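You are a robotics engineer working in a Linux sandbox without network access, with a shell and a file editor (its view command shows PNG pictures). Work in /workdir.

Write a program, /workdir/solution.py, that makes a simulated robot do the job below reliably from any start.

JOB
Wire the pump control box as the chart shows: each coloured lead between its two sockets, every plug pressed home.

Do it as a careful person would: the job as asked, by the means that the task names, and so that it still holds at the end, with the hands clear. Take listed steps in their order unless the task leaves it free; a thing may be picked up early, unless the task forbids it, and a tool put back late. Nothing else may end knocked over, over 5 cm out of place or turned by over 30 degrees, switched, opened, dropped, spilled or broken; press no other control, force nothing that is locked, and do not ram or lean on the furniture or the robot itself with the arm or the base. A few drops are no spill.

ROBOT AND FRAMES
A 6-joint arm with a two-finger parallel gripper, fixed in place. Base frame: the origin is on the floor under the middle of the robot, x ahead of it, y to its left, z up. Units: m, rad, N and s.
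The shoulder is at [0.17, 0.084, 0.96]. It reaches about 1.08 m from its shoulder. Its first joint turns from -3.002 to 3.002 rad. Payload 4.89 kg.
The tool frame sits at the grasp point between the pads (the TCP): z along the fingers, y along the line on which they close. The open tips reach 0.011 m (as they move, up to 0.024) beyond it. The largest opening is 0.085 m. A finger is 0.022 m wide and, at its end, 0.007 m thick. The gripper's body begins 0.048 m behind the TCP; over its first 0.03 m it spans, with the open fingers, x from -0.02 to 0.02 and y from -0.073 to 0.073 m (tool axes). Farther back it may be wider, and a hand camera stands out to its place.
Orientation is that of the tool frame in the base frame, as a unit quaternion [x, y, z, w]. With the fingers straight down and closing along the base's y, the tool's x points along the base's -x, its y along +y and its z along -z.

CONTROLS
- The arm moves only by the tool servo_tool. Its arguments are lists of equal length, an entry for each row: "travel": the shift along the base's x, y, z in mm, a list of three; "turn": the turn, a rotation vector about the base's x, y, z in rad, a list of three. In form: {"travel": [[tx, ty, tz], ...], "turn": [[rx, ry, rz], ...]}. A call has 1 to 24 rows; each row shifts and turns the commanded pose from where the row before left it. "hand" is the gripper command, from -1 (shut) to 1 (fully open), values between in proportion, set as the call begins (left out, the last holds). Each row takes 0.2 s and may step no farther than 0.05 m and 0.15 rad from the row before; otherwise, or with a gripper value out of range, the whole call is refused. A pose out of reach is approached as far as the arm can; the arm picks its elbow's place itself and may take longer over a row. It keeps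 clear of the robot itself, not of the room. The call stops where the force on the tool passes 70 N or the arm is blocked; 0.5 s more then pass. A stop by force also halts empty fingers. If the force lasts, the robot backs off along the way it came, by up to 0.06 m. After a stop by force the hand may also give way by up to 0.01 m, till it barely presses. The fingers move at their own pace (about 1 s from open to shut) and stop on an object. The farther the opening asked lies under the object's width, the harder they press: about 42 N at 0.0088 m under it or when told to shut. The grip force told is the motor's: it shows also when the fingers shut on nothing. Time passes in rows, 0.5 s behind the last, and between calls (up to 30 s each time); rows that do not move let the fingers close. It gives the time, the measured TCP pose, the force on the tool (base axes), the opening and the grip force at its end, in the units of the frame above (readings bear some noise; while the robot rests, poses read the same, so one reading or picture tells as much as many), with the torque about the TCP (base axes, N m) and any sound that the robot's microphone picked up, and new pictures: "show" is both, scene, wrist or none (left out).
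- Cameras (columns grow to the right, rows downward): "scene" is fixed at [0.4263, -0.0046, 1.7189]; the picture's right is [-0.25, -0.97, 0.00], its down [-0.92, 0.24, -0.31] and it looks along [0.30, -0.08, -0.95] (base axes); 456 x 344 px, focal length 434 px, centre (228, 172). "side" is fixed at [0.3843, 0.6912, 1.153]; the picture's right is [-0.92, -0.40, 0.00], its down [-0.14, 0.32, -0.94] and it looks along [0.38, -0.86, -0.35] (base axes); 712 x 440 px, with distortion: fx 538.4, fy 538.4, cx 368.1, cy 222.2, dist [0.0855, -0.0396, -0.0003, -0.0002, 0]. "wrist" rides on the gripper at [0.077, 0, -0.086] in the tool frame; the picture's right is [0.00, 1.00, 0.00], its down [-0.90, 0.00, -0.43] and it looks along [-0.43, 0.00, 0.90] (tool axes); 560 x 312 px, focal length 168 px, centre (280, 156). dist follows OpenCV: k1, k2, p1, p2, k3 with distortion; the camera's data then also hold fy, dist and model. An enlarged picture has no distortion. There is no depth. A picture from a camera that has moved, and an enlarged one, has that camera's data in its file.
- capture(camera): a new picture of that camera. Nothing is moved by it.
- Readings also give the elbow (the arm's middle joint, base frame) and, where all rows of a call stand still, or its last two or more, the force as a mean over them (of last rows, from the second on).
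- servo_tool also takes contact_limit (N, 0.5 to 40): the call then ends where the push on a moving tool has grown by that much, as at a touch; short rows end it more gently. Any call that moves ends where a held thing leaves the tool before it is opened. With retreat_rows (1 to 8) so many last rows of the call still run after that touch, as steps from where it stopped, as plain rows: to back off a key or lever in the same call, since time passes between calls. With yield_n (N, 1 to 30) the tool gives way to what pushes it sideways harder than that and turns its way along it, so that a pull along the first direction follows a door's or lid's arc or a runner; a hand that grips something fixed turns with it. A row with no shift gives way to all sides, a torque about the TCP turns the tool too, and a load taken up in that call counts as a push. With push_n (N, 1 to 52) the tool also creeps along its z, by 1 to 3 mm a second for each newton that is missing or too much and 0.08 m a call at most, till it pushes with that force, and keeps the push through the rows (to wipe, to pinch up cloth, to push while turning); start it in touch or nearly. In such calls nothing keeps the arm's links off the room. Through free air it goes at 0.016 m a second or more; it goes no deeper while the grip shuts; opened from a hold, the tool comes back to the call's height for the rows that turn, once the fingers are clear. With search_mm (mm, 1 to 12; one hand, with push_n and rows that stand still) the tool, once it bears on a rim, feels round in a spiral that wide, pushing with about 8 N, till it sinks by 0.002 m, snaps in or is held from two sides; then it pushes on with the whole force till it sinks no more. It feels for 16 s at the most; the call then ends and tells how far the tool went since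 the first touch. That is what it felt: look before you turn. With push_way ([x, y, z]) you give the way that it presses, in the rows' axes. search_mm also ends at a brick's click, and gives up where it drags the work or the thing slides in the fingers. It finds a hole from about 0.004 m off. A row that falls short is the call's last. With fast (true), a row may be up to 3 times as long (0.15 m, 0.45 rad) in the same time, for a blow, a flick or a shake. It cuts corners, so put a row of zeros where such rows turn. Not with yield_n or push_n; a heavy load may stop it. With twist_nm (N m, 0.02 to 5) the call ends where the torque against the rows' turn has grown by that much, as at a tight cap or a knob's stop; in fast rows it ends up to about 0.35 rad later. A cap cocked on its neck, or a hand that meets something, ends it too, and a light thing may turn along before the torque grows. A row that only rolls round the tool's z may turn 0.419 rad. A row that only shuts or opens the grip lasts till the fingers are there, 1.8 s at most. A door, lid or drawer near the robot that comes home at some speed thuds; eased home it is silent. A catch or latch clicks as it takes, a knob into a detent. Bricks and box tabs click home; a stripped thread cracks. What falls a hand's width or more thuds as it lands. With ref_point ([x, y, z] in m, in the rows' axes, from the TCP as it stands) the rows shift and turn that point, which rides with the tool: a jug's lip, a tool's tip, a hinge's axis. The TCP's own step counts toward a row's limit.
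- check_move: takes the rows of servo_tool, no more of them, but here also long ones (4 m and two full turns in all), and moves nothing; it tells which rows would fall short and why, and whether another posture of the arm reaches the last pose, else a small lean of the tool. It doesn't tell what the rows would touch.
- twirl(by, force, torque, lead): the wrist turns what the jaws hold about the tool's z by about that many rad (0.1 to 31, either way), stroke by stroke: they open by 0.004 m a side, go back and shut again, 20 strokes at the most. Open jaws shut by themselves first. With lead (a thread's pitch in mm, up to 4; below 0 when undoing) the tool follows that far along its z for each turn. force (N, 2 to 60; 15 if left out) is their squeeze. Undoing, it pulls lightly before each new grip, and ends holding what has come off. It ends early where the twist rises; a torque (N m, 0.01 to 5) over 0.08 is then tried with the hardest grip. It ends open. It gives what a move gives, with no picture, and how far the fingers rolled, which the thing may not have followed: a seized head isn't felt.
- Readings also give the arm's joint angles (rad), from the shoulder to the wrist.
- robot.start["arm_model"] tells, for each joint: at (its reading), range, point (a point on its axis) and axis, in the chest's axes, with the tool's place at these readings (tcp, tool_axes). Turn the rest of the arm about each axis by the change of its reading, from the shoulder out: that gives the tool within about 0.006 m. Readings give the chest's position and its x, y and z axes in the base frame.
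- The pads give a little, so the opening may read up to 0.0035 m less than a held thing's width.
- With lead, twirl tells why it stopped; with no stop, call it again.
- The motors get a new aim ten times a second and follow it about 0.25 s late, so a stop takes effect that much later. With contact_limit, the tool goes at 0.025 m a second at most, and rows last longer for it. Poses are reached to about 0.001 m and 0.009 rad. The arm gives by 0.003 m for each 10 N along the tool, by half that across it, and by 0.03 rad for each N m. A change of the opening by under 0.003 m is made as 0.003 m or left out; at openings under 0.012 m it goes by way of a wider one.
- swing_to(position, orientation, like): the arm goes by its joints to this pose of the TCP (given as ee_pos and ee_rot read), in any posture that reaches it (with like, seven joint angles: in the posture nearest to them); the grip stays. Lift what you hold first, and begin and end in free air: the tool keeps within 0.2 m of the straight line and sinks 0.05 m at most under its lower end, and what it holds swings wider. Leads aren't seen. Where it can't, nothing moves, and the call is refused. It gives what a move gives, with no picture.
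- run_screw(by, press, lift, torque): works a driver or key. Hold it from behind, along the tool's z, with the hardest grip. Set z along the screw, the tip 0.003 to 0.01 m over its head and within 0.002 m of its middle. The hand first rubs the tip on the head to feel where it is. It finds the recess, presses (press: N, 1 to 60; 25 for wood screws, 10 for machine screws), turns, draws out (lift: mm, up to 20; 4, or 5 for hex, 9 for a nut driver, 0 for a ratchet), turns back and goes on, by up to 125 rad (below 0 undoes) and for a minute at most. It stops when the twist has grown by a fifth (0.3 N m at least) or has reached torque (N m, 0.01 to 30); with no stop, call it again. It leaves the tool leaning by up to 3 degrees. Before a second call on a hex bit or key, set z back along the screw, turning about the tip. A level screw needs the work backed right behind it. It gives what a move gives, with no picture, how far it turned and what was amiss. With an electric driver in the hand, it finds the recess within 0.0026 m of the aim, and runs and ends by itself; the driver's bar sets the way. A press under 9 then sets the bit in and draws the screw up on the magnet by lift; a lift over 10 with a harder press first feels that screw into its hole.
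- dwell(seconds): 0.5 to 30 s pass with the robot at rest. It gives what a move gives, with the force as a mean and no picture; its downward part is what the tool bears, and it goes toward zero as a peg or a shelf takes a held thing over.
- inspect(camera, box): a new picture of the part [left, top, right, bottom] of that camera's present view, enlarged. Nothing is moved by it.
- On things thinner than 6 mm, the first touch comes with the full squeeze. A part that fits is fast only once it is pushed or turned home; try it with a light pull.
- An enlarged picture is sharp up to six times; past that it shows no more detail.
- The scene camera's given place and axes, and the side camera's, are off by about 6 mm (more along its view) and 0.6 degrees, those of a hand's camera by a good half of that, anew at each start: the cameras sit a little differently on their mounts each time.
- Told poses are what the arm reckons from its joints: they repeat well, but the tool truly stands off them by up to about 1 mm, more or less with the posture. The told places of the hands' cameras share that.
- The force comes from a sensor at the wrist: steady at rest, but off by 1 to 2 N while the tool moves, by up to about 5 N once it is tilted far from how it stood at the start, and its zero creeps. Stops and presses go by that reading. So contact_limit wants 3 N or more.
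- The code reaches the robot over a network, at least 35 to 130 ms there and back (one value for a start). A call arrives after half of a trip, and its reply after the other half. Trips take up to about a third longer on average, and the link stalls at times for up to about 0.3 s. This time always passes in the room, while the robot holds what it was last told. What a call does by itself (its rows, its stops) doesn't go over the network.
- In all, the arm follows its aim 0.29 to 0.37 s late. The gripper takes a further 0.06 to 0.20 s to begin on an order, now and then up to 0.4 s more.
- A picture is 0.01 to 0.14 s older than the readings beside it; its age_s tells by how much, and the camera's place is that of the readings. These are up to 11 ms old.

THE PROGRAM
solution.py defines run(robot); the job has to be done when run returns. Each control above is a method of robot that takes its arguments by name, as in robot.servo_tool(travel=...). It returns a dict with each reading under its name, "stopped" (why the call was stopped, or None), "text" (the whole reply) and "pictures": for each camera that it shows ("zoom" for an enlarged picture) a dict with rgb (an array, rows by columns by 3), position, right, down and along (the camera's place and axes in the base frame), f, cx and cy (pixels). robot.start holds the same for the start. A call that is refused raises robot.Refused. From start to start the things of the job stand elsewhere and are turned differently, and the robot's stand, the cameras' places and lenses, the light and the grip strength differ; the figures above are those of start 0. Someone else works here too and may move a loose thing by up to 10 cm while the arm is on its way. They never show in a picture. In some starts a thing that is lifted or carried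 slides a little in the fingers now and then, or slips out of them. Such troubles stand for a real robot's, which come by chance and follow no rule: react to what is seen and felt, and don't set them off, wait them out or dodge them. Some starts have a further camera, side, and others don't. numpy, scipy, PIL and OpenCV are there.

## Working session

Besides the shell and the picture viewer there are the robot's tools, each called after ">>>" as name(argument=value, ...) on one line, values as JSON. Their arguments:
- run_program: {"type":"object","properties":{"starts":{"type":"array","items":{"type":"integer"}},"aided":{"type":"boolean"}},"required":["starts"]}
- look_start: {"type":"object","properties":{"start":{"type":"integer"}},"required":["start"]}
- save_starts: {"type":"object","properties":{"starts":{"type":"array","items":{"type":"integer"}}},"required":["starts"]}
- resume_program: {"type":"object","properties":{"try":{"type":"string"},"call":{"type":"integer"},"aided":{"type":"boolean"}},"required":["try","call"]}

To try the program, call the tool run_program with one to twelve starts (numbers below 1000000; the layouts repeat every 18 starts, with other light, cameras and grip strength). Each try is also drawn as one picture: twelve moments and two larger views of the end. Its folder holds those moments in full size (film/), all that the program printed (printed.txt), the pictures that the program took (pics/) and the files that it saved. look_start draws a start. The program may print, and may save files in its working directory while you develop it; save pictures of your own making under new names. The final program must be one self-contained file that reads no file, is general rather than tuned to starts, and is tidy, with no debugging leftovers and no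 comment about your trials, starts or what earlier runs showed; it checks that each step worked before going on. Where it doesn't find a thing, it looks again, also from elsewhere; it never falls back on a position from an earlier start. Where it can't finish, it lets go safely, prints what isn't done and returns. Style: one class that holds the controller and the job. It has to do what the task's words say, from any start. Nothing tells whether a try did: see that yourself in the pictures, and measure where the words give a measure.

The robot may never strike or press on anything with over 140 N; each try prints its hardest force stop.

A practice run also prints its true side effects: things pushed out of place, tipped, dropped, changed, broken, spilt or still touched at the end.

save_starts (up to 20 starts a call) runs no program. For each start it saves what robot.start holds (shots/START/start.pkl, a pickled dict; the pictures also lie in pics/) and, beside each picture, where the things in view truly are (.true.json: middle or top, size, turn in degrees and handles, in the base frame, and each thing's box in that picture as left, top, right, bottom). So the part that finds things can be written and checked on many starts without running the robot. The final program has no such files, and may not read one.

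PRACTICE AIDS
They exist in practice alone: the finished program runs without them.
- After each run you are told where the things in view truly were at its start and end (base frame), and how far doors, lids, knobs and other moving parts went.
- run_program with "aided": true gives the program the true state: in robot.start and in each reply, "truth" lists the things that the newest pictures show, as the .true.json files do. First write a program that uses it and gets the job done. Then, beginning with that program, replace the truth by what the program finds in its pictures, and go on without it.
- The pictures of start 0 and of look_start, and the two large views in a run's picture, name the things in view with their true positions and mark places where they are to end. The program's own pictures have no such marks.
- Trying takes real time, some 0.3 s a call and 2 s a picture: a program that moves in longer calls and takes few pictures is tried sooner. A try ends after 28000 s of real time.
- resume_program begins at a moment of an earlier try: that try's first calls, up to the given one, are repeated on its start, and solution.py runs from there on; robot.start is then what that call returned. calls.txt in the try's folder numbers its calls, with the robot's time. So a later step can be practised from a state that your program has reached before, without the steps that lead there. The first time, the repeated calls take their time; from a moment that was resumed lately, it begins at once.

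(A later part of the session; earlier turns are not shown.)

```bash
cd /workdir; ls; ls dev | head -80; wc -l dev/job.py; cat dev/stub.py
```

```text
dev
pics
runs
shots
solution.py
start0
__pycache__
core.py
dbg.py
job.py
job_v1.py
job_v2.py
job_v3.py
last.sh
lib.py
m1.png
m2.png
mont.py
odd.py
pk.py
plugs.py
states
stub.py
t1.py
t10.py
t11.py
t12.py
t13.py
t14.py
t15.py
t16.py
t17.py
t18.py
t19.py
t2.py
t20.py
t3.py
t4.py
t5.py
t6.py
t7.py
t8.py
t9.py
vis.py
1238 dev/job.py
import sys; sys.path.insert(0,'/workdir/dev')
from dbg import *
def run(robot):
    Dbg(Spy(robot)).run()
```

```bash
cd /workdir; sed -n 1,420p dev/job.py
```

```text
"""Wires the pump control box as its chart shows, guided by the wrist camera and by touch."""
from collections import namedtuple
from itertools import product

import cv2
import numpy as np
from scipy.optimize import least_squares
from scipy.spatial.transform import Rotation

UP = np.array([0.0, 0.0, 1.0])

# The box, in mm from the middle of its socket tops: towards its back, towards its left.
SOCKETS = {
    "mains L": (51, 116), "mains N": (-5, 116), "mains E": (-61, 116),
    "switch IN": (53, 62), "switch OUT": (53, 24), "overload IN": (53, -24), "overload OUT": (53, -62),
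    "motor COM": (58, -116), "motor START": (16, -116), "motor MAIN": (-26, -116), "motor E": (-68, -116),
    "capacitor A": (-27, 46), "capacitor B": (-27, 0), "capacitor C": (-27, -46)}
NAMES = list(SOCKETS)
LAYOUT = np.array([(*place, 0) for place in SOCKETS.values()]) / 1000
# Its solid parts as front, back, right, left and top: five socket blocks, then walls, glands and feet.
PARTS = np.array([
    (-87, 87, 96, 136, 0), (26, 87, 4, 82, 0), (26, 87, -82, -4, 0), (-57, 8, -71, 71, 0), (-94, 90, -136, -96, 0),
    (-113, 105, 146, 150, -8), (-113, 105, -150, -146, -8), (-113, -109, -150, 150, -8), (101, 105, -150, 150, -8),
    (23, 47, 150, 168, -10), (23, 47, -168, -150, -10), (-113, 105, -150, 150, -38),
    (-133, 125, 98, 122, -36), (-133, 125, -122, -98, -36)]) / 1000
BOX_HEIGHT = 0.042
CHART_TILT, CHART_SCALE = np.radians(60), 1.135

# A plug is told by its shoulder, where the pin leaves the body, and its axis from there to the cable.
Plug = namedtuple("Plug", "shoulder axis")
# A grasp: the side of the plug that the hand is on, and the angle in degrees from the fingers to the pin.
Grasp = namedtuple("Grasp", "plug side pitch depth")
PIN, BODY, RADIUS = 0.0095, 0.024, 0.0065
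SPREAD = 0.042  # between the plugs of a lead at rest
LONG = 0.08  # a lead whose plug hangs lower than this reaches from a socket down to the bench
COLOURS = {
    "brown": (0.49, 0.30, 0.21), "red": (0.64, 0.18, 0.18), "orange": (0.58, 0.32, 0.10),
    "green": (0.22, 0.55, 0.23), "blue": (0.15, 0.29, 0.56), "purple": (0.32, 0.20, 0.48),
    "black": (0.333, 0.333, 0.334)}
SURE = 0.7  # a score that only a real plug reaches
BENCH_TINTS = ((0.37, 0.35, 0.28), (0.40, 0.36, 0.24), (0.47, 0.38, 0.15))

# The hand, in tool axes.
EYE = np.array([0.077, 0, -0.086])
EYE_AXES = np.array([[0, -0.9026, -0.4305], [1, 0, 0], [0, -0.4305, 0.9026]])
PAD_CORNER = np.array([-0.011, 0, 0.024])
WIDE, AJAR, SHUT = 0.085, 0.025, 0.0
GIVE = 0.0003  # of the arm, in m for each N


def unit(v):
    v = np.asarray(v, float)
    return v / (np.linalg.norm(v, axis=-1, keepdims=True) + 1e-12)


def spin(vector):
    return Rotation.from_rotvec(vector).as_matrix()


def frame(z, x):
    z = unit(z)
    x = unit(x - z * np.dot(x, z))
    return np.column_stack([x, np.cross(z, x), z])


def project(view, points):
    d = (points - view["eye"]) @ view["axes"]
    return view["centre"] + view["f"] * d[..., :2] / np.maximum(d[..., 2:], 1e-3)


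def sample(image, pixels):
    flat = pixels.reshape(-1, 2).astype(np.float32)
    grid = np.pad(flat, ((0, 256 - len(flat) % 256), (0, 0))).reshape(-1, 256, 2)
    values = cv2.remap(image, grid, None, cv2.INTER_LINEAR, borderMode=cv2.BORDER_REPLICATE)
    return values.reshape(-1, *image.shape[2:])[:len(flat)].reshape(*pixels.shape[:-1], *image.shape[2:])


def in_view(view, pixels, margin=0):
    height, width = view["rgb"].shape[:2]
    return np.all((pixels >= margin) & (pixels <= np.array([width, height]) - 1 - margin), axis=-1)


def mounted(view, mount):
    """The view with the camera's told place corrected by a shift and a turn in its own axes."""
    eye, axes = view["told"]
    return dict(view, eye=eye + axes @ mount[:3], axes=axes @ spin(mount[3:]))


def plane_grid(origin, axes, half, step):
    a, b = (np.arange(-round(h / step), round(h / step) + 1) * step for h in np.broadcast_to(half, 2))
    return origin + a[:, None, None] * axes[:, 0] + b[None, :, None] * axes[:, 1]


def block_of_points(low, high, step):
    return np.stack(np.meshgrid(*(np.arange(a, b, step) for a, b in zip(low, high))), -1).reshape(-1, 3)


def peaks(score, threshold, size, most):
    rows, cols = np.nonzero((score >= cv2.dilate(score, np.ones((size, size)))) & (score > threshold))
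    order = np.argsort(-score[rows, cols])[:most]
    return rows[order], cols[order]


def ring_score(view, grid, step):
    """How much each point of a level grid looks like the middle of a socket's brass ring."""
    pixels = project(view, grid)
    rgb = sample(view["rgb"], pixels)
    yellow = (rgb[..., :2].mean(-1) - rgb[..., 2]) / (rgb.mean(-1) + 40)
    n = round(0.008 / step)
    r = np.hypot(*np.mgrid[-n:n + 1, -n:n + 1]) * step
    ring = np.clip((0.001 - abs(r - 0.005)) / max(step, 0.0005) + 0.5, 0, 1).astype(np.float32)
    return np.pad(cv2.matchTemplate(yellow, ring, cv2.TM_CCOEFF_NORMED), n) * in_view(view, pixels, 8)


def find_ring(view, point, reach):
    """The middle of the ring within reach of the point and level with it, or None."""
    step = 0.00025
    grid = plane_grid(point, np.eye(3), reach + 0.008, step)
    score = ring_score(view, grid, step)
    r, c = np.unravel_index(np.argmax(score), score.shape)
    if score[r, c] < 0.5 or score[r - 1:r + 2, c - 1:c + 2].min() <= 0:
        return None
    offset = [0.5 * (a - b) / (a - 2 * score[r, c] + b - 1e-9) * step
              for a, b in (score[[r - 1, r + 1], c], score[r, [c - 1, c + 1]])]
    return grid[r, c] + [*offset, 0]


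def find_dots(view, origin, axes):
    """The middles of the printed dots on a sheet in the given plane."""
    grid = plane_grid(origin, axes, (0.25, 0.36), 0.001)
    pixels = project(view, grid)
    ink = np.log(sample(view["rgb"], pixels).min(-1) + 25)
    dot = np.clip(np.hypot(*np.mgrid[-13:14, -13:14]) - 7, 0, 1).astype(np.float32)
    score = np.pad(cv2.matchTemplate(ink, dot, cv2.TM_CCOEFF_NORMED), 13) * in_view(view, pixels, 5)
    return grid[peaks(score, 0.55, 15, 26)]


def match_layout(points, tolerance, scales):
    """Pairs of socket and point for the best way to shift, turn and scale the sockets onto 2-D points."""
    z, m = points @ [1, 1j], LAYOUT[:, :2] @ [1, 1j]
    i, j = np.triu_indices(len(z), 1)
    k, n = np.nonzero(abs(m[:, None] - m) > 0.1)
    turn = (z[j] - z[i])[:, None] / (m[n] - m[k])
    shift = z[i][:, None] - turn * m[k]
    likely = (abs(turn) > scales[0]) & (abs(turn) < scales[1])
    if not likely.any():
        return []
    placed = (turn[likely][:, None] * m + shift[likely][:, None]).astype(np.complex64)
    gap = np.full(placed.shape, np.inf, np.float32)
    for point in z.astype(np.complex64):
        np.minimum(gap, abs(placed - point), out=gap)
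    best = np.argmax(np.clip(1 - (gap / tolerance) ** 2, 0, 1).sum(1))
    return [(s, np.argmin(abs(z - placed[best, s]))) for s in np.nonzero(gap[best] < tolerance)[0]]


def tint_distance(rgb, reference):
    """How far white-balanced pixels are from a hue, allowing for some sheen."""
    level = rgb.mean(-1, keepdims=True)
    tint = (rgb - level) / (3 * level + 15)
    reference = np.float32(reference) - np.float32(1 / 3)
    share = np.clip(tint @ reference / (reference @ reference + 1e-9), 0.7, 1.25)
    return np.linalg.norm(tint - share[..., None] * reference, axis=-1)


def with_colour(view, colour, white):
    """The view with a map of the colour: 0 where it is not, 1 or more where it is, NaN behind the fingers."""
    rgb = cv2.GaussianBlur(view["rgb"], (0, 0), 0.8) / np.float32(white / white.mean())
    own = tint_distance(rgb, COLOURS[colour])
    if colour == "black":
        # The darker the higher, so that a plug still stands out against a shadow; print and sheen are filtered out.
        shown = np.maximum(0, np.log(0.42 * white.mean() / (rgb.mean(-1) + 1)) / 0.37) * np.clip((0.11 - own) / 0.05, 0, 1)
        for how, width in ((cv2.MORPH_OPEN, 0.0018), (cv2.MORPH_CLOSE, 0.0025)):
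            shown = cv2.morphologyEx(shown, how, np.ones([int(width * view["f"] / view["range"]) | 1] * 2))
    else:
        others = [tint for name, tint in COLOURS.items() if name != colour] + list(BENCH_TINTS)
        shown = np.clip(0.5 + (np.min([tint_distance(rgb, tint) for tint in others], 0) - own) / 0.04, 0, 1)
    return dict(view, smooth=rgb, map=np.float32(np.where(view["fingers"], np.nan, shown)))


def bare_bench(views, white):
    """For each view, the pixels that lie well within the colour which fills most of them all."""
    images = [cv2.blur(view["rgb"], (3, 3)) / np.float32(white / white.mean()) for view in views]
    bench = np.median(np.concatenate([image[::8, ::8].reshape(-1, 3) for image in images]), 0)
    for image in images:
        alike = (tint_distance(image, bench / bench.sum()) < 0.035) & (image.mean(-1) > 0.5 * bench.mean())
        yield cv2.erode(np.uint8(alike), np.ones((9, 9))) > 0


def covered(view, *solids):
    """Which pixels the convex solids, each given by its corners, cover."""
    mask = np.zeros(view["rgb"].shape[:2], np.uint8)
    for corners in solids:
        cv2.fillConvexPoly(mask, cv2.convexHull(np.int32(np.round(project(view, corners)))), 1)
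    return mask > 0


def finger_corners(opening):
    y = opening / 2
    tip = np.sqrt(0.057 ** 2 - (y - RADIUS) ** 2) - 0.033
    outline = ((y, tip), (y + 0.008, tip), (y + 0.022, tip - 0.025), (0.075, -0.05), (y, -0.05))
    return np.array([[(x, sign * y, z) for x in (-0.012, 0.012) for y, z in outline] for sign in (-1, 1)])


def plug_outline():
    """Points of a plug's outline: place along it, radius, angle round it and the way out of it."""
    rows = [(s, 6.28 if s < 12 else 6.42, 0, 0, 1) for s in (2.5, 5, 8, 11, 14, 17, 19.5, 21.5)]
    rows += [(28, 3.65, 0, 0, 1), (31, 3.1, 0, 0, 1), (36, 1.9, 0, 0, 1), (23.5, 6.0, 35, 1, 0.6)]
    rows += [(0, 6.2, -angle, -1, 0.3) for angle in (35, 50, 60)]
    rows = np.array(rows + [(s, r, 180 - angle, t, -n) for s, r, angle, t, n in rows], float)
    return rows[:, 0] / 1000, rows[:, 1] / 1000, np.radians(rows[:, 2]), unit(rows[:, 3:])


OUTLINE = plug_outline()


def outline_pixels(view, shoulder, axis, offsets):
    """For many plug poses, where the outline shows when it is moved outwards by each of the offsets."""
    along, radius, angle, normal = OUTLINE
    sight = unit(shoulder + BODY / 2 * axis - view["eye"])
    side = unit(np.cross(axis, sight))
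    lengthwise = np.cross(sight, side)
    rim = np.cross(axis, side)
    rim *= np.sign(np.sum(rim * lengthwise, -1, keepdims=True))
    basis = np.stack([shoulder, axis, side, rim, lengthwise], 1)
    none = np.zeros_like(along)
    edge = np.column_stack([none + 1, along, radius * np.cos(angle), radius * np.sin(angle), none])
    out = np.column_stack([none, none, normal[:, 1], none, normal[:, 0]])
    probes = np.vstack([edge + out * np.maximum(offset, -radius)[:, None] for offset in offsets])
    return project(view, probes @ basis).reshape(len(axis), len(offsets), -1, 2)


def colour_at(view, pixels):
    return np.where(in_view(view, pixels), sample(view["map"], pixels), np.nan)


def plug_score(view, shoulder, axis, margin):
    """For many plug poses, how well the view's colour lies inside their outline and ends at it."""
    inside, outside = colour_at(view, outline_pixels(view, shoulder, axis, (-margin, margin))).swapaxes(0, 1)
    core = colour_at(view, project(view, shoulder[:, None] + axis[:, None] * np.arange(0.003, 0.03, 0.006)[:, None]))
    contrast = np.clip(inside - outside, -1, np.minimum(inside, 1))
    return 0.75 * np.nan_to_num(contrast).mean(1) + 0.25 * np.nan_to_num(np.minimum(core, 1)).mean(1)


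def score_of(views, plug):
    return np.mean([plug_score(view, plug.shoulder[None], plug.axis[None], 0.0012)[0] for view in views])


def plug_edges(view, plug, reach):
    """The sharp edges near the plug's outline: which points have one, its pixel and its normal."""
    offsets = np.arange(-reach - 0.0008, reach + 0.0009, 0.0002)
    pixels = outline_pixels(view, plug.shoulder[None], plug.axis[None], offsets)[0]
    shown, rgb = colour_at(view, pixels), np.sqrt(sample(view["smooth"], pixels))
    border = np.nan_to_num(np.minimum(shown[:-8], 1) * np.clip(shown[:-8] - shown[8:], 0.15, 1))
    weight = np.linalg.norm(rgb[5:-3] - rgb[3:-5], axis=-1) ** 3 * border
    places = np.arange(len(weight))[:, None]
    best = weight.argmax(0)
    weight = weight * (abs(places - best) <= 4)
    clean = (weight.max(0) > 0.005) & (best > 0) & (best < len(weight) - 1) & np.isfinite(shown).all(0)
    edge = np.sum(weight[..., None] * pixels[4:-4], 0) / (weight.sum(0)[:, None] + 1e-9)
    return clean, edge[clean], unit(pixels[-1] - pixels[0])[clean]


def fit_plug(views, plug, placing):
    """The plug moved so that its outline lies on the edges in the views."""
    def moved(x):
        change = x @ placing.freedom
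        axis = unit(plug.axis + change[3:])
        return Plug(middle(plug) + change[:3] - BODY / 2 * axis, axis)

    def misfit(x):
        shoulder, axis = moved(x)
        errors = [np.sum((outline_pixels(view, shoulder[None], axis[None], [0])[0, 0, clean] - edge) * normal, -1)
                  * np.linalg.norm(shoulder - view["eye"]) / view["f"] / 0.0002 for view, (clean, edge, normal) in zip(views, edges)]
        return np.concatenate(errors + [x])

    x = np.zeros(len(placing.freedom))
    for reach in (0.004, 0.003, 0.002, 0.0014):
        edges = [plug_edges(view, moved(x), reach) for view in views]
        x = least_squares(misfit, x, loss="soft_l1" if reach > 0.002 else "cauchy", max_nfev=12).x
    return moved(x)


def directions(count, lowest):
    """Directions spread evenly over the sphere, down to the given height on it."""
    k = np.arange(count)
    rise = 1 - (1 - lowest) * (k + 0.5) / count
    return np.column_stack([np.sqrt(1 - rise ** 2) * np.cos(2.39996 * k), np.sqrt(1 - rise ** 2) * np.sin(2.39996 * k), rise])


# How a plug may be placed: the axes worth trying, and its likely shifts and axis changes from there.
Placing = namedtuple("Placing", "axes freedom")
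ANYHOW = Placing(directions(130, -0.6), np.diag([0.005, 0.005, 0.005, 0.3, 0.3, 0.3]))
LYING = Placing(spin(np.outer(np.arange(24) * np.pi / 12, UP))[:, :, 0], ANYHOW.freedom[[0, 1, 3, 4]])
HANGING = Placing(directions(14, 0.92), np.diag([0.03, 0.03, 0.03, 0.1, 0.1, 0.1]))
IN_SOCKET = Placing(UP[None], ANYHOW.freedom[[2]])


def middle(plug):
    return plug.shoulder + BODY / 2 * plug.axis


def tip(plug):
    return plug.shoulder - PIN * plug.axis


def distinct(found):
    """The plugs from the best scored on, each only once."""
    kept = []
    for score, plug in sorted(found, key=lambda scored: -scored[0]):
        if all(np.linalg.norm(middle(plug) - middle(other)) > 0.011 for _, other in kept):
            kept.append((score, plug))
    return kept


def find_plugs(views, points, placing):
    """Scored plugs whose middles are near the points, the best first."""
    strength = 0
    for view in views:
        inside = cv2.distanceTransform(np.uint8(view["map"] > 0.5), cv2.DIST_L2, 5)
        pixels = project(view, points)
        depth = sample(inside, pixels) * ((points - view["eye"]) @ view["axes"][:, 2]) / view["f"]
        keep = in_view(view, pixels) & (depth > 0.003)
        strength = strength + np.minimum(depth, 0.006) * np.minimum(np.nan_to_num(sample(view["map"], pixels)), 2)
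        points, strength = points[keep], strength[keep]
    if not len(points):
        return []
    seeds = points[np.argsort(-strength)]
    seeds = seeds[np.sort(np.unique(np.round(seeds / 0.004), axis=0, return_index=True)[1])][:45000 // len(placing.axes)]
    centre, axis = np.repeat(seeds, len(placing.axes), 0), np.tile(placing.axes, (len(seeds), 1))
    shoulder = centre - BODY / 2 * axis
    score = np.mean([plug_score(view, shoulder, axis, 0.0025) for view in views], 0)
    found = []
    while len(found) < 6 and score.max() > 0.3:
        i = np.argmax(score)
        plug = fit_plug(views, Plug(shoulder[i], axis[i]), placing)
        found.append((score_of(views, plug), plug))
        score[(np.linalg.norm(centre - centre[i], axis=1) < 0.013) & (axis @ axis[i] > 0)] = 0
    return distinct(found)


def hand_balls(opening):
    """Balls (x, y, z, radius in tool axes) that stand for the fingers, the gripper and its camera."""
    y = opening / 2
    balls = [(x, y + out, z, 0) for x in (-0.011, 0, 0.011)
             for out, z in ((0, 0.0236), (0.007, 0.0236), (0, 0.016), (0.008, 0.016), (0, 0.008), (0.011, 0.008))]
    balls += [(0, y + 0.006, -0.004, 0.012), (0, y + 0.016, -0.022, 0.015), (0, 0.046, -0.045, 0.02),
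              (0, 0.03, -0.068, 0.024), (-0.04, 0.004, -0.1, 0.026)]
    balls += [(x, -y, z, r) for x, y, z, r in balls]
    balls += [(0, 0, -0.066, 0.026), (0, 0, -0.1, 0.041), (0, 0, -0.14, 0.045), (0, 0, -0.19, 0.048),
              (0.083, 0, -0.098, 0.025), (0.055, 0, -0.11, 0.02)]
    return np.array(balls)


def plug_balls(plug):
    return np.array([(*(plug.shoulder + s * plug.axis), r) for s, r in
                     ((-0.007, 0.0025), (0.004, RADIUS), (0.012, RADIUS), (0.02, RADIUS), (0.03, 0.004))])


def grasp_pose(grasp):
    """The tool's pose for a grasp, with the pads' foremost corner the grasp's depth beyond the plug's axis."""
    (shoulder, axis), pitch = grasp.plug, np.radians(grasp.pitch)
    side = frame(axis, grasp.side)[:, 0]
    R = frame(-np.cos(pitch) * axis - np.sin(pitch) * side, -np.sin(pitch) * axis + np.cos(pitch) * side)
    corner = shoulder + (0.003 + 0.022 * np.sin(pitch)) * axis - (grasp.depth + 0.022 * min(0, np.cos(pitch))) * side
    return corner - R @ PAD_CORNER, R


def partner_side(grasp, plugs):
    """To which side, along the tool's y, the lead's other plug lies."""
    return np.sign(sum((plug.shoulder - grasp.plug.shoulder) @ grasp_pose(grasp)[1][:, 1] for plug in plugs))


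def way_off(side):
    """The way on which the hand comes to a plug and leaves it."""
    return unit(side + 0.4 * UP)


def upright_pose(held, point, side):
    """The tool's pose that stands the held plug's shoulder on the point, with the hand to that side."""
    R = frame(UP, side) @ frame(held.axis, -UP).T
    return point - R @ held.shoulder, R


def laid_pose(held, plug):
    """The tool's pose that lays the held plug as the given one, with the hand above it."""
    R = frame(plug.axis, UP) @ frame(held.axis, -UP).T
    return plug.shoulder - R @ held.shoulder, R


def twist(grasp, lean):
    """The cost of turning a standing plug about its axis between the grasp and the socket."""
    return 0.6 * (1 - grasp.side @ lean) * abs(grasp.plug.axis[2])


def shortfall(value, wanted):
    return np.maximum(0, 1 - value / wanted)


def cheapest(options):
    """Of pairs of cost and choice, the choice that costs least; None if there is none."""
    return min(options, key=lambda option: option[0], default=(0, None))[1]


def in_hand(pose, plug):
    p, R = pose
    return Plug((plug.shoulder - p) @ R * [1, 0, 1], unit(plug.axis @ R * [1, 0, 1]))


def hold_depth(held):
    """How far the pads' foremost corner reaches beyond the held plug's axis."""
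    return np.cross(held.axis, PAD_CORNER - held.shoulder)[1]


def in_room(pose, held):
    p, R = pose
    return Plug(p + R @ held.shoulder, R @ held.axis)


def shifted(pose, by):
    return pose[0] + by, pose[1]
```

```bash
cd /workdir; sed -n 420,830p dev/job.py
```

```text
    return pose[0] + by, pose[1]


def view_pose(point, side, elevation, distance):
    """The tool's pose from which the camera sees the point a little beyond the fingertips."""
    look, lean = np.radians([elevation, elevation + 11])
    R = frame(-np.cos(lean) * side - np.sin(lean) * UP, np.sin(lean) * side - np.cos(lean) * UP)
    return point + (np.cos(look) * side + np.sin(look) * UP) * distance - R @ EYE, R


class Unfinished(Exception):
    """The job cannot go on."""


class BoxWiring:
    def __init__(self, robot):
        self.robot = robot
        self.state = robot.start
        self.mount = np.zeros(6)
        self.box = None
        self.chart = None
        self.white = np.ones(3)
        self.wiring = {}
        self.seated = set()
        self.loose = {}
        self.overview = []
        self.held = None
        self.tried = []
        self.brush_cables = False
        self.measure_arm(robot.start)

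    # The arm

    def measure_arm(self, start):
        model = start["arm_model"]
        point, axis = np.array(model["point"]), np.array(model["axis"])
        self.shoulder = np.array(start["chest position"]) + point[0]
        self.upper_arm, self.forearm = np.linalg.norm(np.cross(point[3:5] - point[[1, 3]], axis[1]), axis=1)
        self.wrist_offset = (point[6] - point[0]) @ axis[1]
        self.wrist_link = (point[5] - point[6]) @ axis[5]
        self.hand_length = (model["tcp"] - point[5]) @ axis[6]
        self.roll_limit = model["range"][6][1] - 0.08

    @property
    def pose(self):
        return np.array(self.state["ee_pos"]), Rotation.from_quat(self.state["ee_rot"]).as_matrix()

    def wrist(self, p, z):
        """For a tool's place and z: the wrist's middle, the axis of the elbow and that of the wrist link."""
        centre = p - self.hand_length * z
        x, y, _ = centre - self.shoulder
        heading = np.arctan2(y, x) - np.arcsin(min(1, self.wrist_offset / np.hypot(x, y)))
        across = np.array([-np.sin(heading), np.cos(heading), 0])
        return centre, across, unit(np.cross(across, z))

    def roll(self, pose):
        p, R = pose
        link = self.wrist(p, R[:, 2])[2]
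        return np.arctan2(-link @ R[:, 1], link @ R[:, 0])

    def slack(self, pose):
        """How much farther the arm could stretch at the pose; below 0 where it cannot take it."""
        p, R = pose
        centre, across, link = self.wrist(p, R[:, 2])
        stretch = np.linalg.norm(centre + self.wrist_link * link - self.wrist_offset * across - self.shoulder)
        if abs(self.roll(pose)) > self.roll_limit or abs(across @ R[:, 2]) > 0.94 or stretch < 0.17:
            return -1
        return self.upper_arm + self.forearm - 0.008 - stretch

    def rows(self, poses, step=0.04):
        """Poses a row apart from the present one through the given ones, without winding up the wrist."""
        rows = []
        for a, b in zip([self.pose] + poses, poses):
            rolls = np.array([self.roll(a), self.roll(b)])
            n = int(np.linalg.norm(b[0] - a[0]) / step) + 1
            while True:
                leg = [a]
                for t in np.arange(1, n + 1) / n:
                    p, z = a[0] + t * (b[0] - a[0]), unit(a[1][:, 2] + t * (b[1][:, 2] - a[1][:, 2]))
                    leg.append((p, frame(z, self.wrist(p, z)[2]) @ spin(UP * (rolls @ [1 - t, t]))))
                turn = max(np.arccos(min(1, (np.sum(u[1] * v[1]) - 1) / 2)) for u, v in zip(leg, leg[1:]))
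                if turn < 0.145:
                    break
                n = max(n + 1, int(n * turn / 0.145))
            rows += leg[1:]
        return rows

    def servo(self, poses, step=0.04, **options):
        """Moves straight through the poses; tells whether the move ran to its end."""
        rows = [self.pose] + self.rows(poses, step)
        travel = [((b[0] - a[0]) * 1000).tolist() for a, b in zip(rows, rows[1:])]
        turn = [Rotation.from_matrix(b[1] @ a[1].T).as_rotvec().tolist() for a, b in zip(rows, rows[1:])]
        for i in range(0, len(travel), 24):
            self.state = self.robot.servo_tool(travel=travel[i:i + 24], turn=turn[i:i + 24], **options)
            if self.state["stopped"]:
                return False
        return True

    def stay(self, rows=1, **options):
        self.state = self.robot.servo_tool(travel=[[0, 0, 0]] * rows, turn=[[0, 0, 0]] * rows, **options)

    def press(self, force, **options):
        """Pushes straight down; tells whether a plug was heard to snap home."""
        self.stay(8, push_n=force, push_way=[0, 0, -1], **options)
        return "snap" in self.state["text"]

    def ease_off(self):
        """Takes the load off a hand that has pressed down."""
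        for _ in range(3):
            if self.state["wrist_force"][2] > 4:
                self.servo([shifted(self.pose, GIVE * self.state["wrist_force"][2] * UP)])

    def grip(self, opening):
        if abs(self.state["opening"] - opening) > 0.002:
            self.stay(hand=2 * opening / WIDE - 1)

    def let_hang(self):
        """Waits for a carried lead to stop swinging."""
        self.state = self.robot.dwell(seconds=3)

    # The room

    @property
    def box_axes(self):
        return spin(UP * self.box[3])

    @property
    def front(self):
        return -self.box_axes[:, 0]

    @property
    def bench(self):
        return self.box[2] - BOX_HEIGHT

    def sockets(self, box=None):
        box = self.box if box is None else box
        return box[:3] + LAYOUT @ spin(UP * box[3]).T

    def distance_to_fixtures(self, points):
        """Each point's distance from the box and the chart; below 0 inside them."""
        u, v, z = ((points - self.box[:3]) @ self.box_axes).T[..., None]
        front, back, right, left, top = PARTS.T
        out = np.array([np.maximum(front - u, u - back), np.maximum(right - v, v - left), z - top])
        distance = (np.linalg.norm(np.maximum(out, 0), axis=0) + np.minimum(out.max(0), 0)).min(1)
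        if self.chart is not None:
            origin, axes = self.chart
            _, lateral, off = ((points - origin) @ axes).T
            out = np.array([off - 0.01, abs(lateral) - 0.222, points[:, 2] - origin[2] - 0.15])
            distance = np.minimum(distance, np.linalg.norm(np.maximum(out, 0), axis=0) + np.minimum(out.max(0), 0))
        return distance

    def standing_plugs(self):
        balls = [plug_balls(Plug(point, UP)) for point in self.sockets()[sorted(self.seated)]]
        return np.vstack(balls + [np.zeros((0, 4))])

    def arches(self):
        """Balls along the bows that the cables of the wired leads make."""
        balls = [np.zeros((0, 4))]
        for pair in self.wiring.values():
            if self.seated.issuperset(pair):
                a, b = self.sockets()[list(pair)]
                t = np.linspace(0.1, np.pi - 0.1, 21)[:, None]
                bow = a + (b - a) * (1 - np.cos(t)) / 2 + UP * (0.035 + 0.072 * np.sin(t) ** 0.6)
                balls.append(np.column_stack([bow, np.full(len(bow), 0.004)]))
        return np.vstack(balls)

    def body(self, pose, opening, held=None):
        """Balls for the hand, the wrist and the held plug at a pose."""
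        p, R = pose
        balls = hand_balls(opening) if held is None else np.vstack([hand_balls(2 * RADIUS), plug_balls(held)])
        centre, across, link = self.wrist(p, R[:, 2])
        joint = centre + self.wrist_link * link
        wrist = [(*point, 0.062) for point in (centre, joint, joint - self.wrist_offset * across)]
        return np.vstack([np.column_stack([p + balls[:, :3] @ R.T, balls[:, 3]]), wrist])

    @staticmethod
    def gap(balls, others):
        if not len(others):
            return 1.0
        return (np.linalg.norm(balls[:, None, :3] - others[:, :3], axis=-1) - balls[:, 3:] - others[:, 3]).min()

    def clearance(self, balls):
        """The room between the balls and the box, the chart and the seated plugs."""
        return min((self.distance_to_fixtures(balls[:, :3]) - balls[:, 3]).min(), self.gap(balls, self.standing_plugs()))

    def within_reach(self, pose):
        """The pose drawn towards the robot till the arm reaches it with ease."""
        for _ in range(20):
            if not -1 < self.slack(pose) < 0.02:
                break
            pose = shifted(pose, 0.015 * unit((self.shoulder - pose[0]) * [1, 1, 0]))
        return pose

    def route_cost(self, route):
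        rows = self.rows(route, 0.02)
        if min(self.slack(pose) for pose in rows) < -0.004:
            return np.inf
        arches, cost = self.arches(), 0.02 * len(rows)
        for pose in rows:
            balls = self.body(pose, self.state["opening"], self.held)
            room = min(self.clearance(balls), (balls[:, 2] - balls[:, 3]).min() - self.bench)
            cost += 3 * max(0, 1 - room / 0.015) ** 2 + 0.3 * max(0, 1 - self.gap(balls, arches) / 0.015)
        return cost

    def travel(self, goal, heights=(0, 0.08, 0.14, 0.2)):
        """Goes to the goal by the clearest of a few ways, at these heights over the sockets."""
        routes = []
        for height, out in product(heights, (0, 0.06)):
            corners = [self.within_reach((np.r_[p[:2], max(p[2], self.box[2] + height)] + out * self.front, R))
                       for p, R in (self.pose, goal)]
            routes.append(corners + [goal] if height or out else [goal])
        costs = [self.route_cost(route) for route in routes]
        return min(costs) < np.inf and self.servo(routes[np.argmin(costs)])

    # Looking

    def picture(self, point, half):
        """An enlarged wrist picture that reaches at least this far round the point."""
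        p, R = self.pose
        lens = self.robot.start["pictures"]["wrist"]
        height, width = lens["rgb"].shape[:2]
        d = (point - p - R @ EYE) @ R @ EYE_AXES
        size = np.clip(half * lens["f"] / d[2], height / 12, height / 2) * np.array([width / height, 1])
        centre = np.clip([lens["cx"], lens["cy"]] + lens["f"] * d[:2] / d[2], size, [width, height] - size)
        box = np.round(np.r_[centre - size, centre + size]).astype(int).tolist()
        shot = self.robot.inspect(camera="wrist", box=box)["pictures"]["zoom"]
        axes = np.column_stack([shot[name] for name in ("right", "down", "along")])
        view = {"rgb": shot["rgb"].astype(np.float32), "f": shot["f"], "range": d[2],
                "centre": np.array([shot["cx"], shot["cy"]]) - 0.5, "told": (np.array(shot["position"]), axes)}
        view = mounted(view, self.mount)
        return dict(view, fingers=covered(view, *(p + finger_corners(self.state["opening"]) @ R.T)))

    def colour_view(self, view, colour):
        return with_colour(view, colour, self.white)

    def round_from_front(self, degrees):
        return spin(UP * np.radians(degrees)) @ self.front

    def spot_box(self, view, near):
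        """The box's place and turn from its rings in one picture, or None."""
        grid = plane_grid(near, np.eye(3), 0.3, 0.0008)
        points = grid[peaks(ring_score(view, grid, 0.0008), 0.35, 15, 30)]
        pairs = match_layout(points[:, :2], 0.003, (0.7, 1.4))
        if len(pairs) < 8:
            return None
        s, k = np.array(pairs).T
        a, b = LAYOUT[s, :2] @ [1, 1j], points[k, :2] @ [1, 1j]
        yaw = np.angle(np.sum((b - b.mean()) * np.conj(a - a.mean())))
        seen = project(view, points[k])
        return least_squares(lambda box: (project(view, self.sockets(box)[s]) - seen).ravel(),
                             np.r_[points[k].mean(0), yaw]).x

    def find_box(self):
        """Looks where the fixed camera points, then round about, till the sockets are seen."""
        scene = self.robot.start["pictures"]["scene"]
        aim = scene["position"] + scene["along"] * (0.78 - scene["position"][2]) / scene["along"][2]
        towards = -unit(aim * [1, 1, 0])
        self.servo([(np.r_[self.pose[0][:2], 1.1], self.pose[1])])
        for aside, nearer, elevation in ((0, 0, 75), (0, 0, 58), (0.2, 0, 65), (-0.2, 0, 65), (0, 0.15, 65), (0, -0.15, 55)):
            point = aim + aside * np.cross(UP, towards) + nearer * towards
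            self.servo([self.within_reach(view_pose(point, towards, elevation, 0.42))])
            self.box = self.spot_box(self.picture(point, 0.19), point)
            if self.box is not None:
                return
        raise Unfinished("the control box was not found")

    def calibrate(self):
        """Fits the box's place and the camera's mount to the rings as seen from several sides."""
        views = []
        for turn, elevation in ((60, 55), (0, 42), (0, 82), (-60, 55), (-30, 45), (30, 65), (-30, 65)):
            self.travel(self.within_reach(view_pose(self.box[:3], self.round_from_front(turn), elevation, 0.25)))
            views.append(self.picture(self.box[:3], 0.1))
            if len(views) >= 4 and [self.fit_rings(views, reach) for reach in (0.012, 0.004)][1]:
                return
        raise Unfinished("the sockets could not be measured")

    def fit_rings(self, views, reach):
        sightings = []
        for view in views:
            view = mounted(view, self.mount)
            rings = {s: find_ring(view, point, reach) for s, point in enumerate(self.sockets())}
            rings = {s: ring for s, ring in rings.items() if ring is not None}
            if rings:
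                sightings.append((view, list(rings), project(view, np.array(list(rings.values())))))

        def misfit(x):
            sockets = self.sockets(x[6:])
            errors = [(project(mounted(view, x[:6]), sockets[s]) - seen).ravel() * 250 / view["f"]
                      for view, s, seen in sightings]
            return np.concatenate(errors + [x[:3] / 0.003, x[3:6] / 0.006])

        fit = least_squares(misfit, np.r_[self.mount, self.box], loss="soft_l1", x_scale=0.01)
        self.mount, self.box = fit.x[:6], fit.x[6:]
        return len(fit.fun) > 70 and np.median(abs(fit.fun)) < 0.25

    def spot_chart(self, view, near):
        """The chart's place and axes from the dots that stand for the sockets, or None."""
        for yaw in (0, -0.2, 0.2, -0.4, 0.4):
            axes = spin(UP * (self.box[3] + yaw)) @ spin([0, -CHART_TILT, 0])
            dots = find_dots(view, near, axes)
            pairs = match_layout(((dots - near) @ axes)[:, :2], 0.01, (0.8, 1.6))
            if len(pairs) < 11:
                continue
            s, k = np.array(pairs).T
            seen = project(view, dots[k])
            fit = least_squares(lambda x: (project(view, x[:3] + CHART_SCALE * LAYOUT[s] @ (spin(x[3:]) @ axes).T)
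                                           - seen).ravel(), np.r_[near, 0, 0, 0], loss="soft_l1")
            if np.median(abs(fit.fun)) < 1.5:
                return fit.x[:3], spin(fit.x[3:]) @ axes
        return None

    def read_chart(self):
        """Learns from the colours of the chart's dots which lead joins which sockets."""
        near = self.box[:3] - 0.27 * self.front + 0.08 * UP
        for turn, elevation, distance in ((0, 35, 0.5), (15, 45, 0.45), (-15, 45, 0.45), (0, 25, 0.58)):
            self.travel(view_pose(near, self.round_from_front(turn), elevation, distance))
            view = self.picture(near, 0.22)
            self.chart = self.spot_chart(view, near)
            if self.chart is None:
                continue
            origin, axes = self.chart
            image = cv2.blur(view["rgb"], (3, 3))
            margins = np.array([(u, v, 0) for u in np.linspace(-0.1, 0.1, 9) for v in (-0.19, 0.19)])
            self.white = np.median(sample(image, project(view, origin + margins @ axes.T)), 0)
            dots = sample(image, project(view, origin + CHART_SCALE * LAYOUT @ axes.T)) / self.white * 200
            nearest = np.argmin([tint_distance(dots, tint) for tint in COLOURS.values()], 0)
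            wiring = {colour: tuple(np.nonzero(nearest == i)[0]) for i, colour in enumerate(COLOURS)}
            if all(len(pair) == 2 for pair in wiring.values()):
                self.wiring = wiring
                return
        raise Unfinished("the chart could not be read")

    def over_box(self, points):
        u, v, _ = ((points - self.box[:3]) @ self.box_axes).T
        return (abs(u + 0.004) < 0.113) & (abs(v) < 0.154)

    def survey(self):
        """Looks over the bench and the box from above and notes where it is bare and where the leads' plugs lie."""
        self.grip(WIDE)
        left = self.box_axes[:, 1] * (1 if (self.pose[0] - self.box[:3]) @ self.box_axes[:, 1] > 0 else -1)
        self.overview = []
        for aside, shifts in ((0.3, (-0.14, 0.14)), (0, (0.04,)), (-0.3, (-0.14, 0.14))):
            point = self.box[:3] + aside * left + 0.03 * self.front - BOX_HEIGHT * UP
            self.travel(self.within_reach(view_pose(point, self.front, 78, 0.45)))
            self.overview += [self.picture(point + shift * self.front, 0.16) for shift in shifts]
        for view, bare in zip(self.overview, bare_bench(self.overview, self.white)):
            view.update(bare=bare, leads={})
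        grid = plane_grid(self.box[:3] + (RADIUS - BOX_HEIGHT) * UP, self.box_axes, (0.36, 0.6), 0.002).reshape(-1, 3)
        grid[self.over_box(grid)] += BOX_HEIGHT * UP
        grid = grid[self.distance_to_fixtures(grid) > 0.002]
        for colour in self.wiring:
            if self.is_wired(colour):
                continue
            found = []
            for view in self.overview:
                shown = self.colour_view(view, colour)
                found += find_plugs([shown], grid, LYING)
                if colour != "black":
                    view["leads"][colour] = cv2.dilate(np.uint8(shown["map"] > 0.8), np.ones((35, 35))) > 0
            self.loose[colour] = [scored for scored in distinct(found) if not self.by_seated(middle(scored[1]), 0.02)]

    def bare(self, points):
        """Which points the last survey showed as bare bench, or under a lead that has been taken since."""
        bare = np.zeros(len(points), bool)
        for view in self.overview:
            pixels = project(view, points)
            bare |= in_view(view, pixels) & (sample(np.uint8(view["bare"]), pixels) > 0)
        return bare

    def by_seated(self, points, within):
        """Which points lie at a plug that is already home."""
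        offsets = points[..., None, :] - self.sockets()[list(self.seated)]
        return np.any((np.hypot(offsets[..., 0], offsets[..., 1]) < within) & (abs(offsets[..., 2] - 0.02) < 0.025), -1)

    def settle(self, views, plug):
        """The plug fitted to the views, and laid flat on the bench if that fits about as well."""
        plug = fit_plug(views, plug, ANYHOW)
        if middle(plug)[2] < self.bench + RADIUS + 0.005 and abs(plug.axis[2]) < 0.4:
            flat = Plug(np.r_[plug.shoulder[:2], self.bench + RADIUS], unit(plug.axis * [1, 1, 0]))
            flat = fit_plug(views, flat, LYING)
            if score_of(views, flat) > score_of(views, plug) - 0.06:
                return flat
        return plug

    def look_from(self, point, turn, elevation, half):
        """A picture of the point from about that side and height, steeper where the arm has no room."""
        for steeper, distance in ((0, 0.25), (10, 0.25), (20, 0.27), (30, 0.32)):
            pose = view_pose(point, self.round_from_front(turn), min(elevation + steeper, 79), distance)
            pose = self.within_reach(pose)
            if self.clearance(self.body(pose, self.state["opening"])) > 0.02 and self.travel(pose):
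                break
        return self.picture(point, half)

    def look_at(self, colour, point, elevations):
        """The loose plugs of the colour round the point, and the views from two sides that show them."""
        turn = 26 if (self.pose[0] - point) @ self.box_axes[:, 1] < 0 else -26
        views = [self.colour_view(self.look_from(point, sign * turn, elevation, 0.07), colour)
                 for sign, elevation in zip((1, -1), elevations)]

        def free(points):
            inside = (self.distance_to_fixtures(points) < 0.003) | (points[:, 2] < self.bench + 0.003)
            return ~inside & ~self.by_seated(points, 0.01)

        points = block_of_points((-0.08, -0.08, RADIUS), (0.08, 0.08, 0.1), 0.003) + [*point[:2], self.bench]
        points = points[free(points)]
        guesses = find_plugs(views, points, ANYHOW) + find_plugs(views, points[points[:, 2] < self.bench + RADIUS + 0.001], LYING)
        plugs = [self.settle(views, plug) for score, plug in guesses if score > 0.35]
        found = distinct([(score_of(views, plug) + 0.06 * (plug.axis[2] == 0) - 0.12 * self.times_tried(middle(plug), 0.004), plug)
                          for plug in plugs if free(middle(plug)[None]) and tip(plug)[2] > self.bench - 0.004])
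        return [(score, plug) for i, (score, plug) in enumerate(found) if score > (SURE if i else 0.45)], views
```

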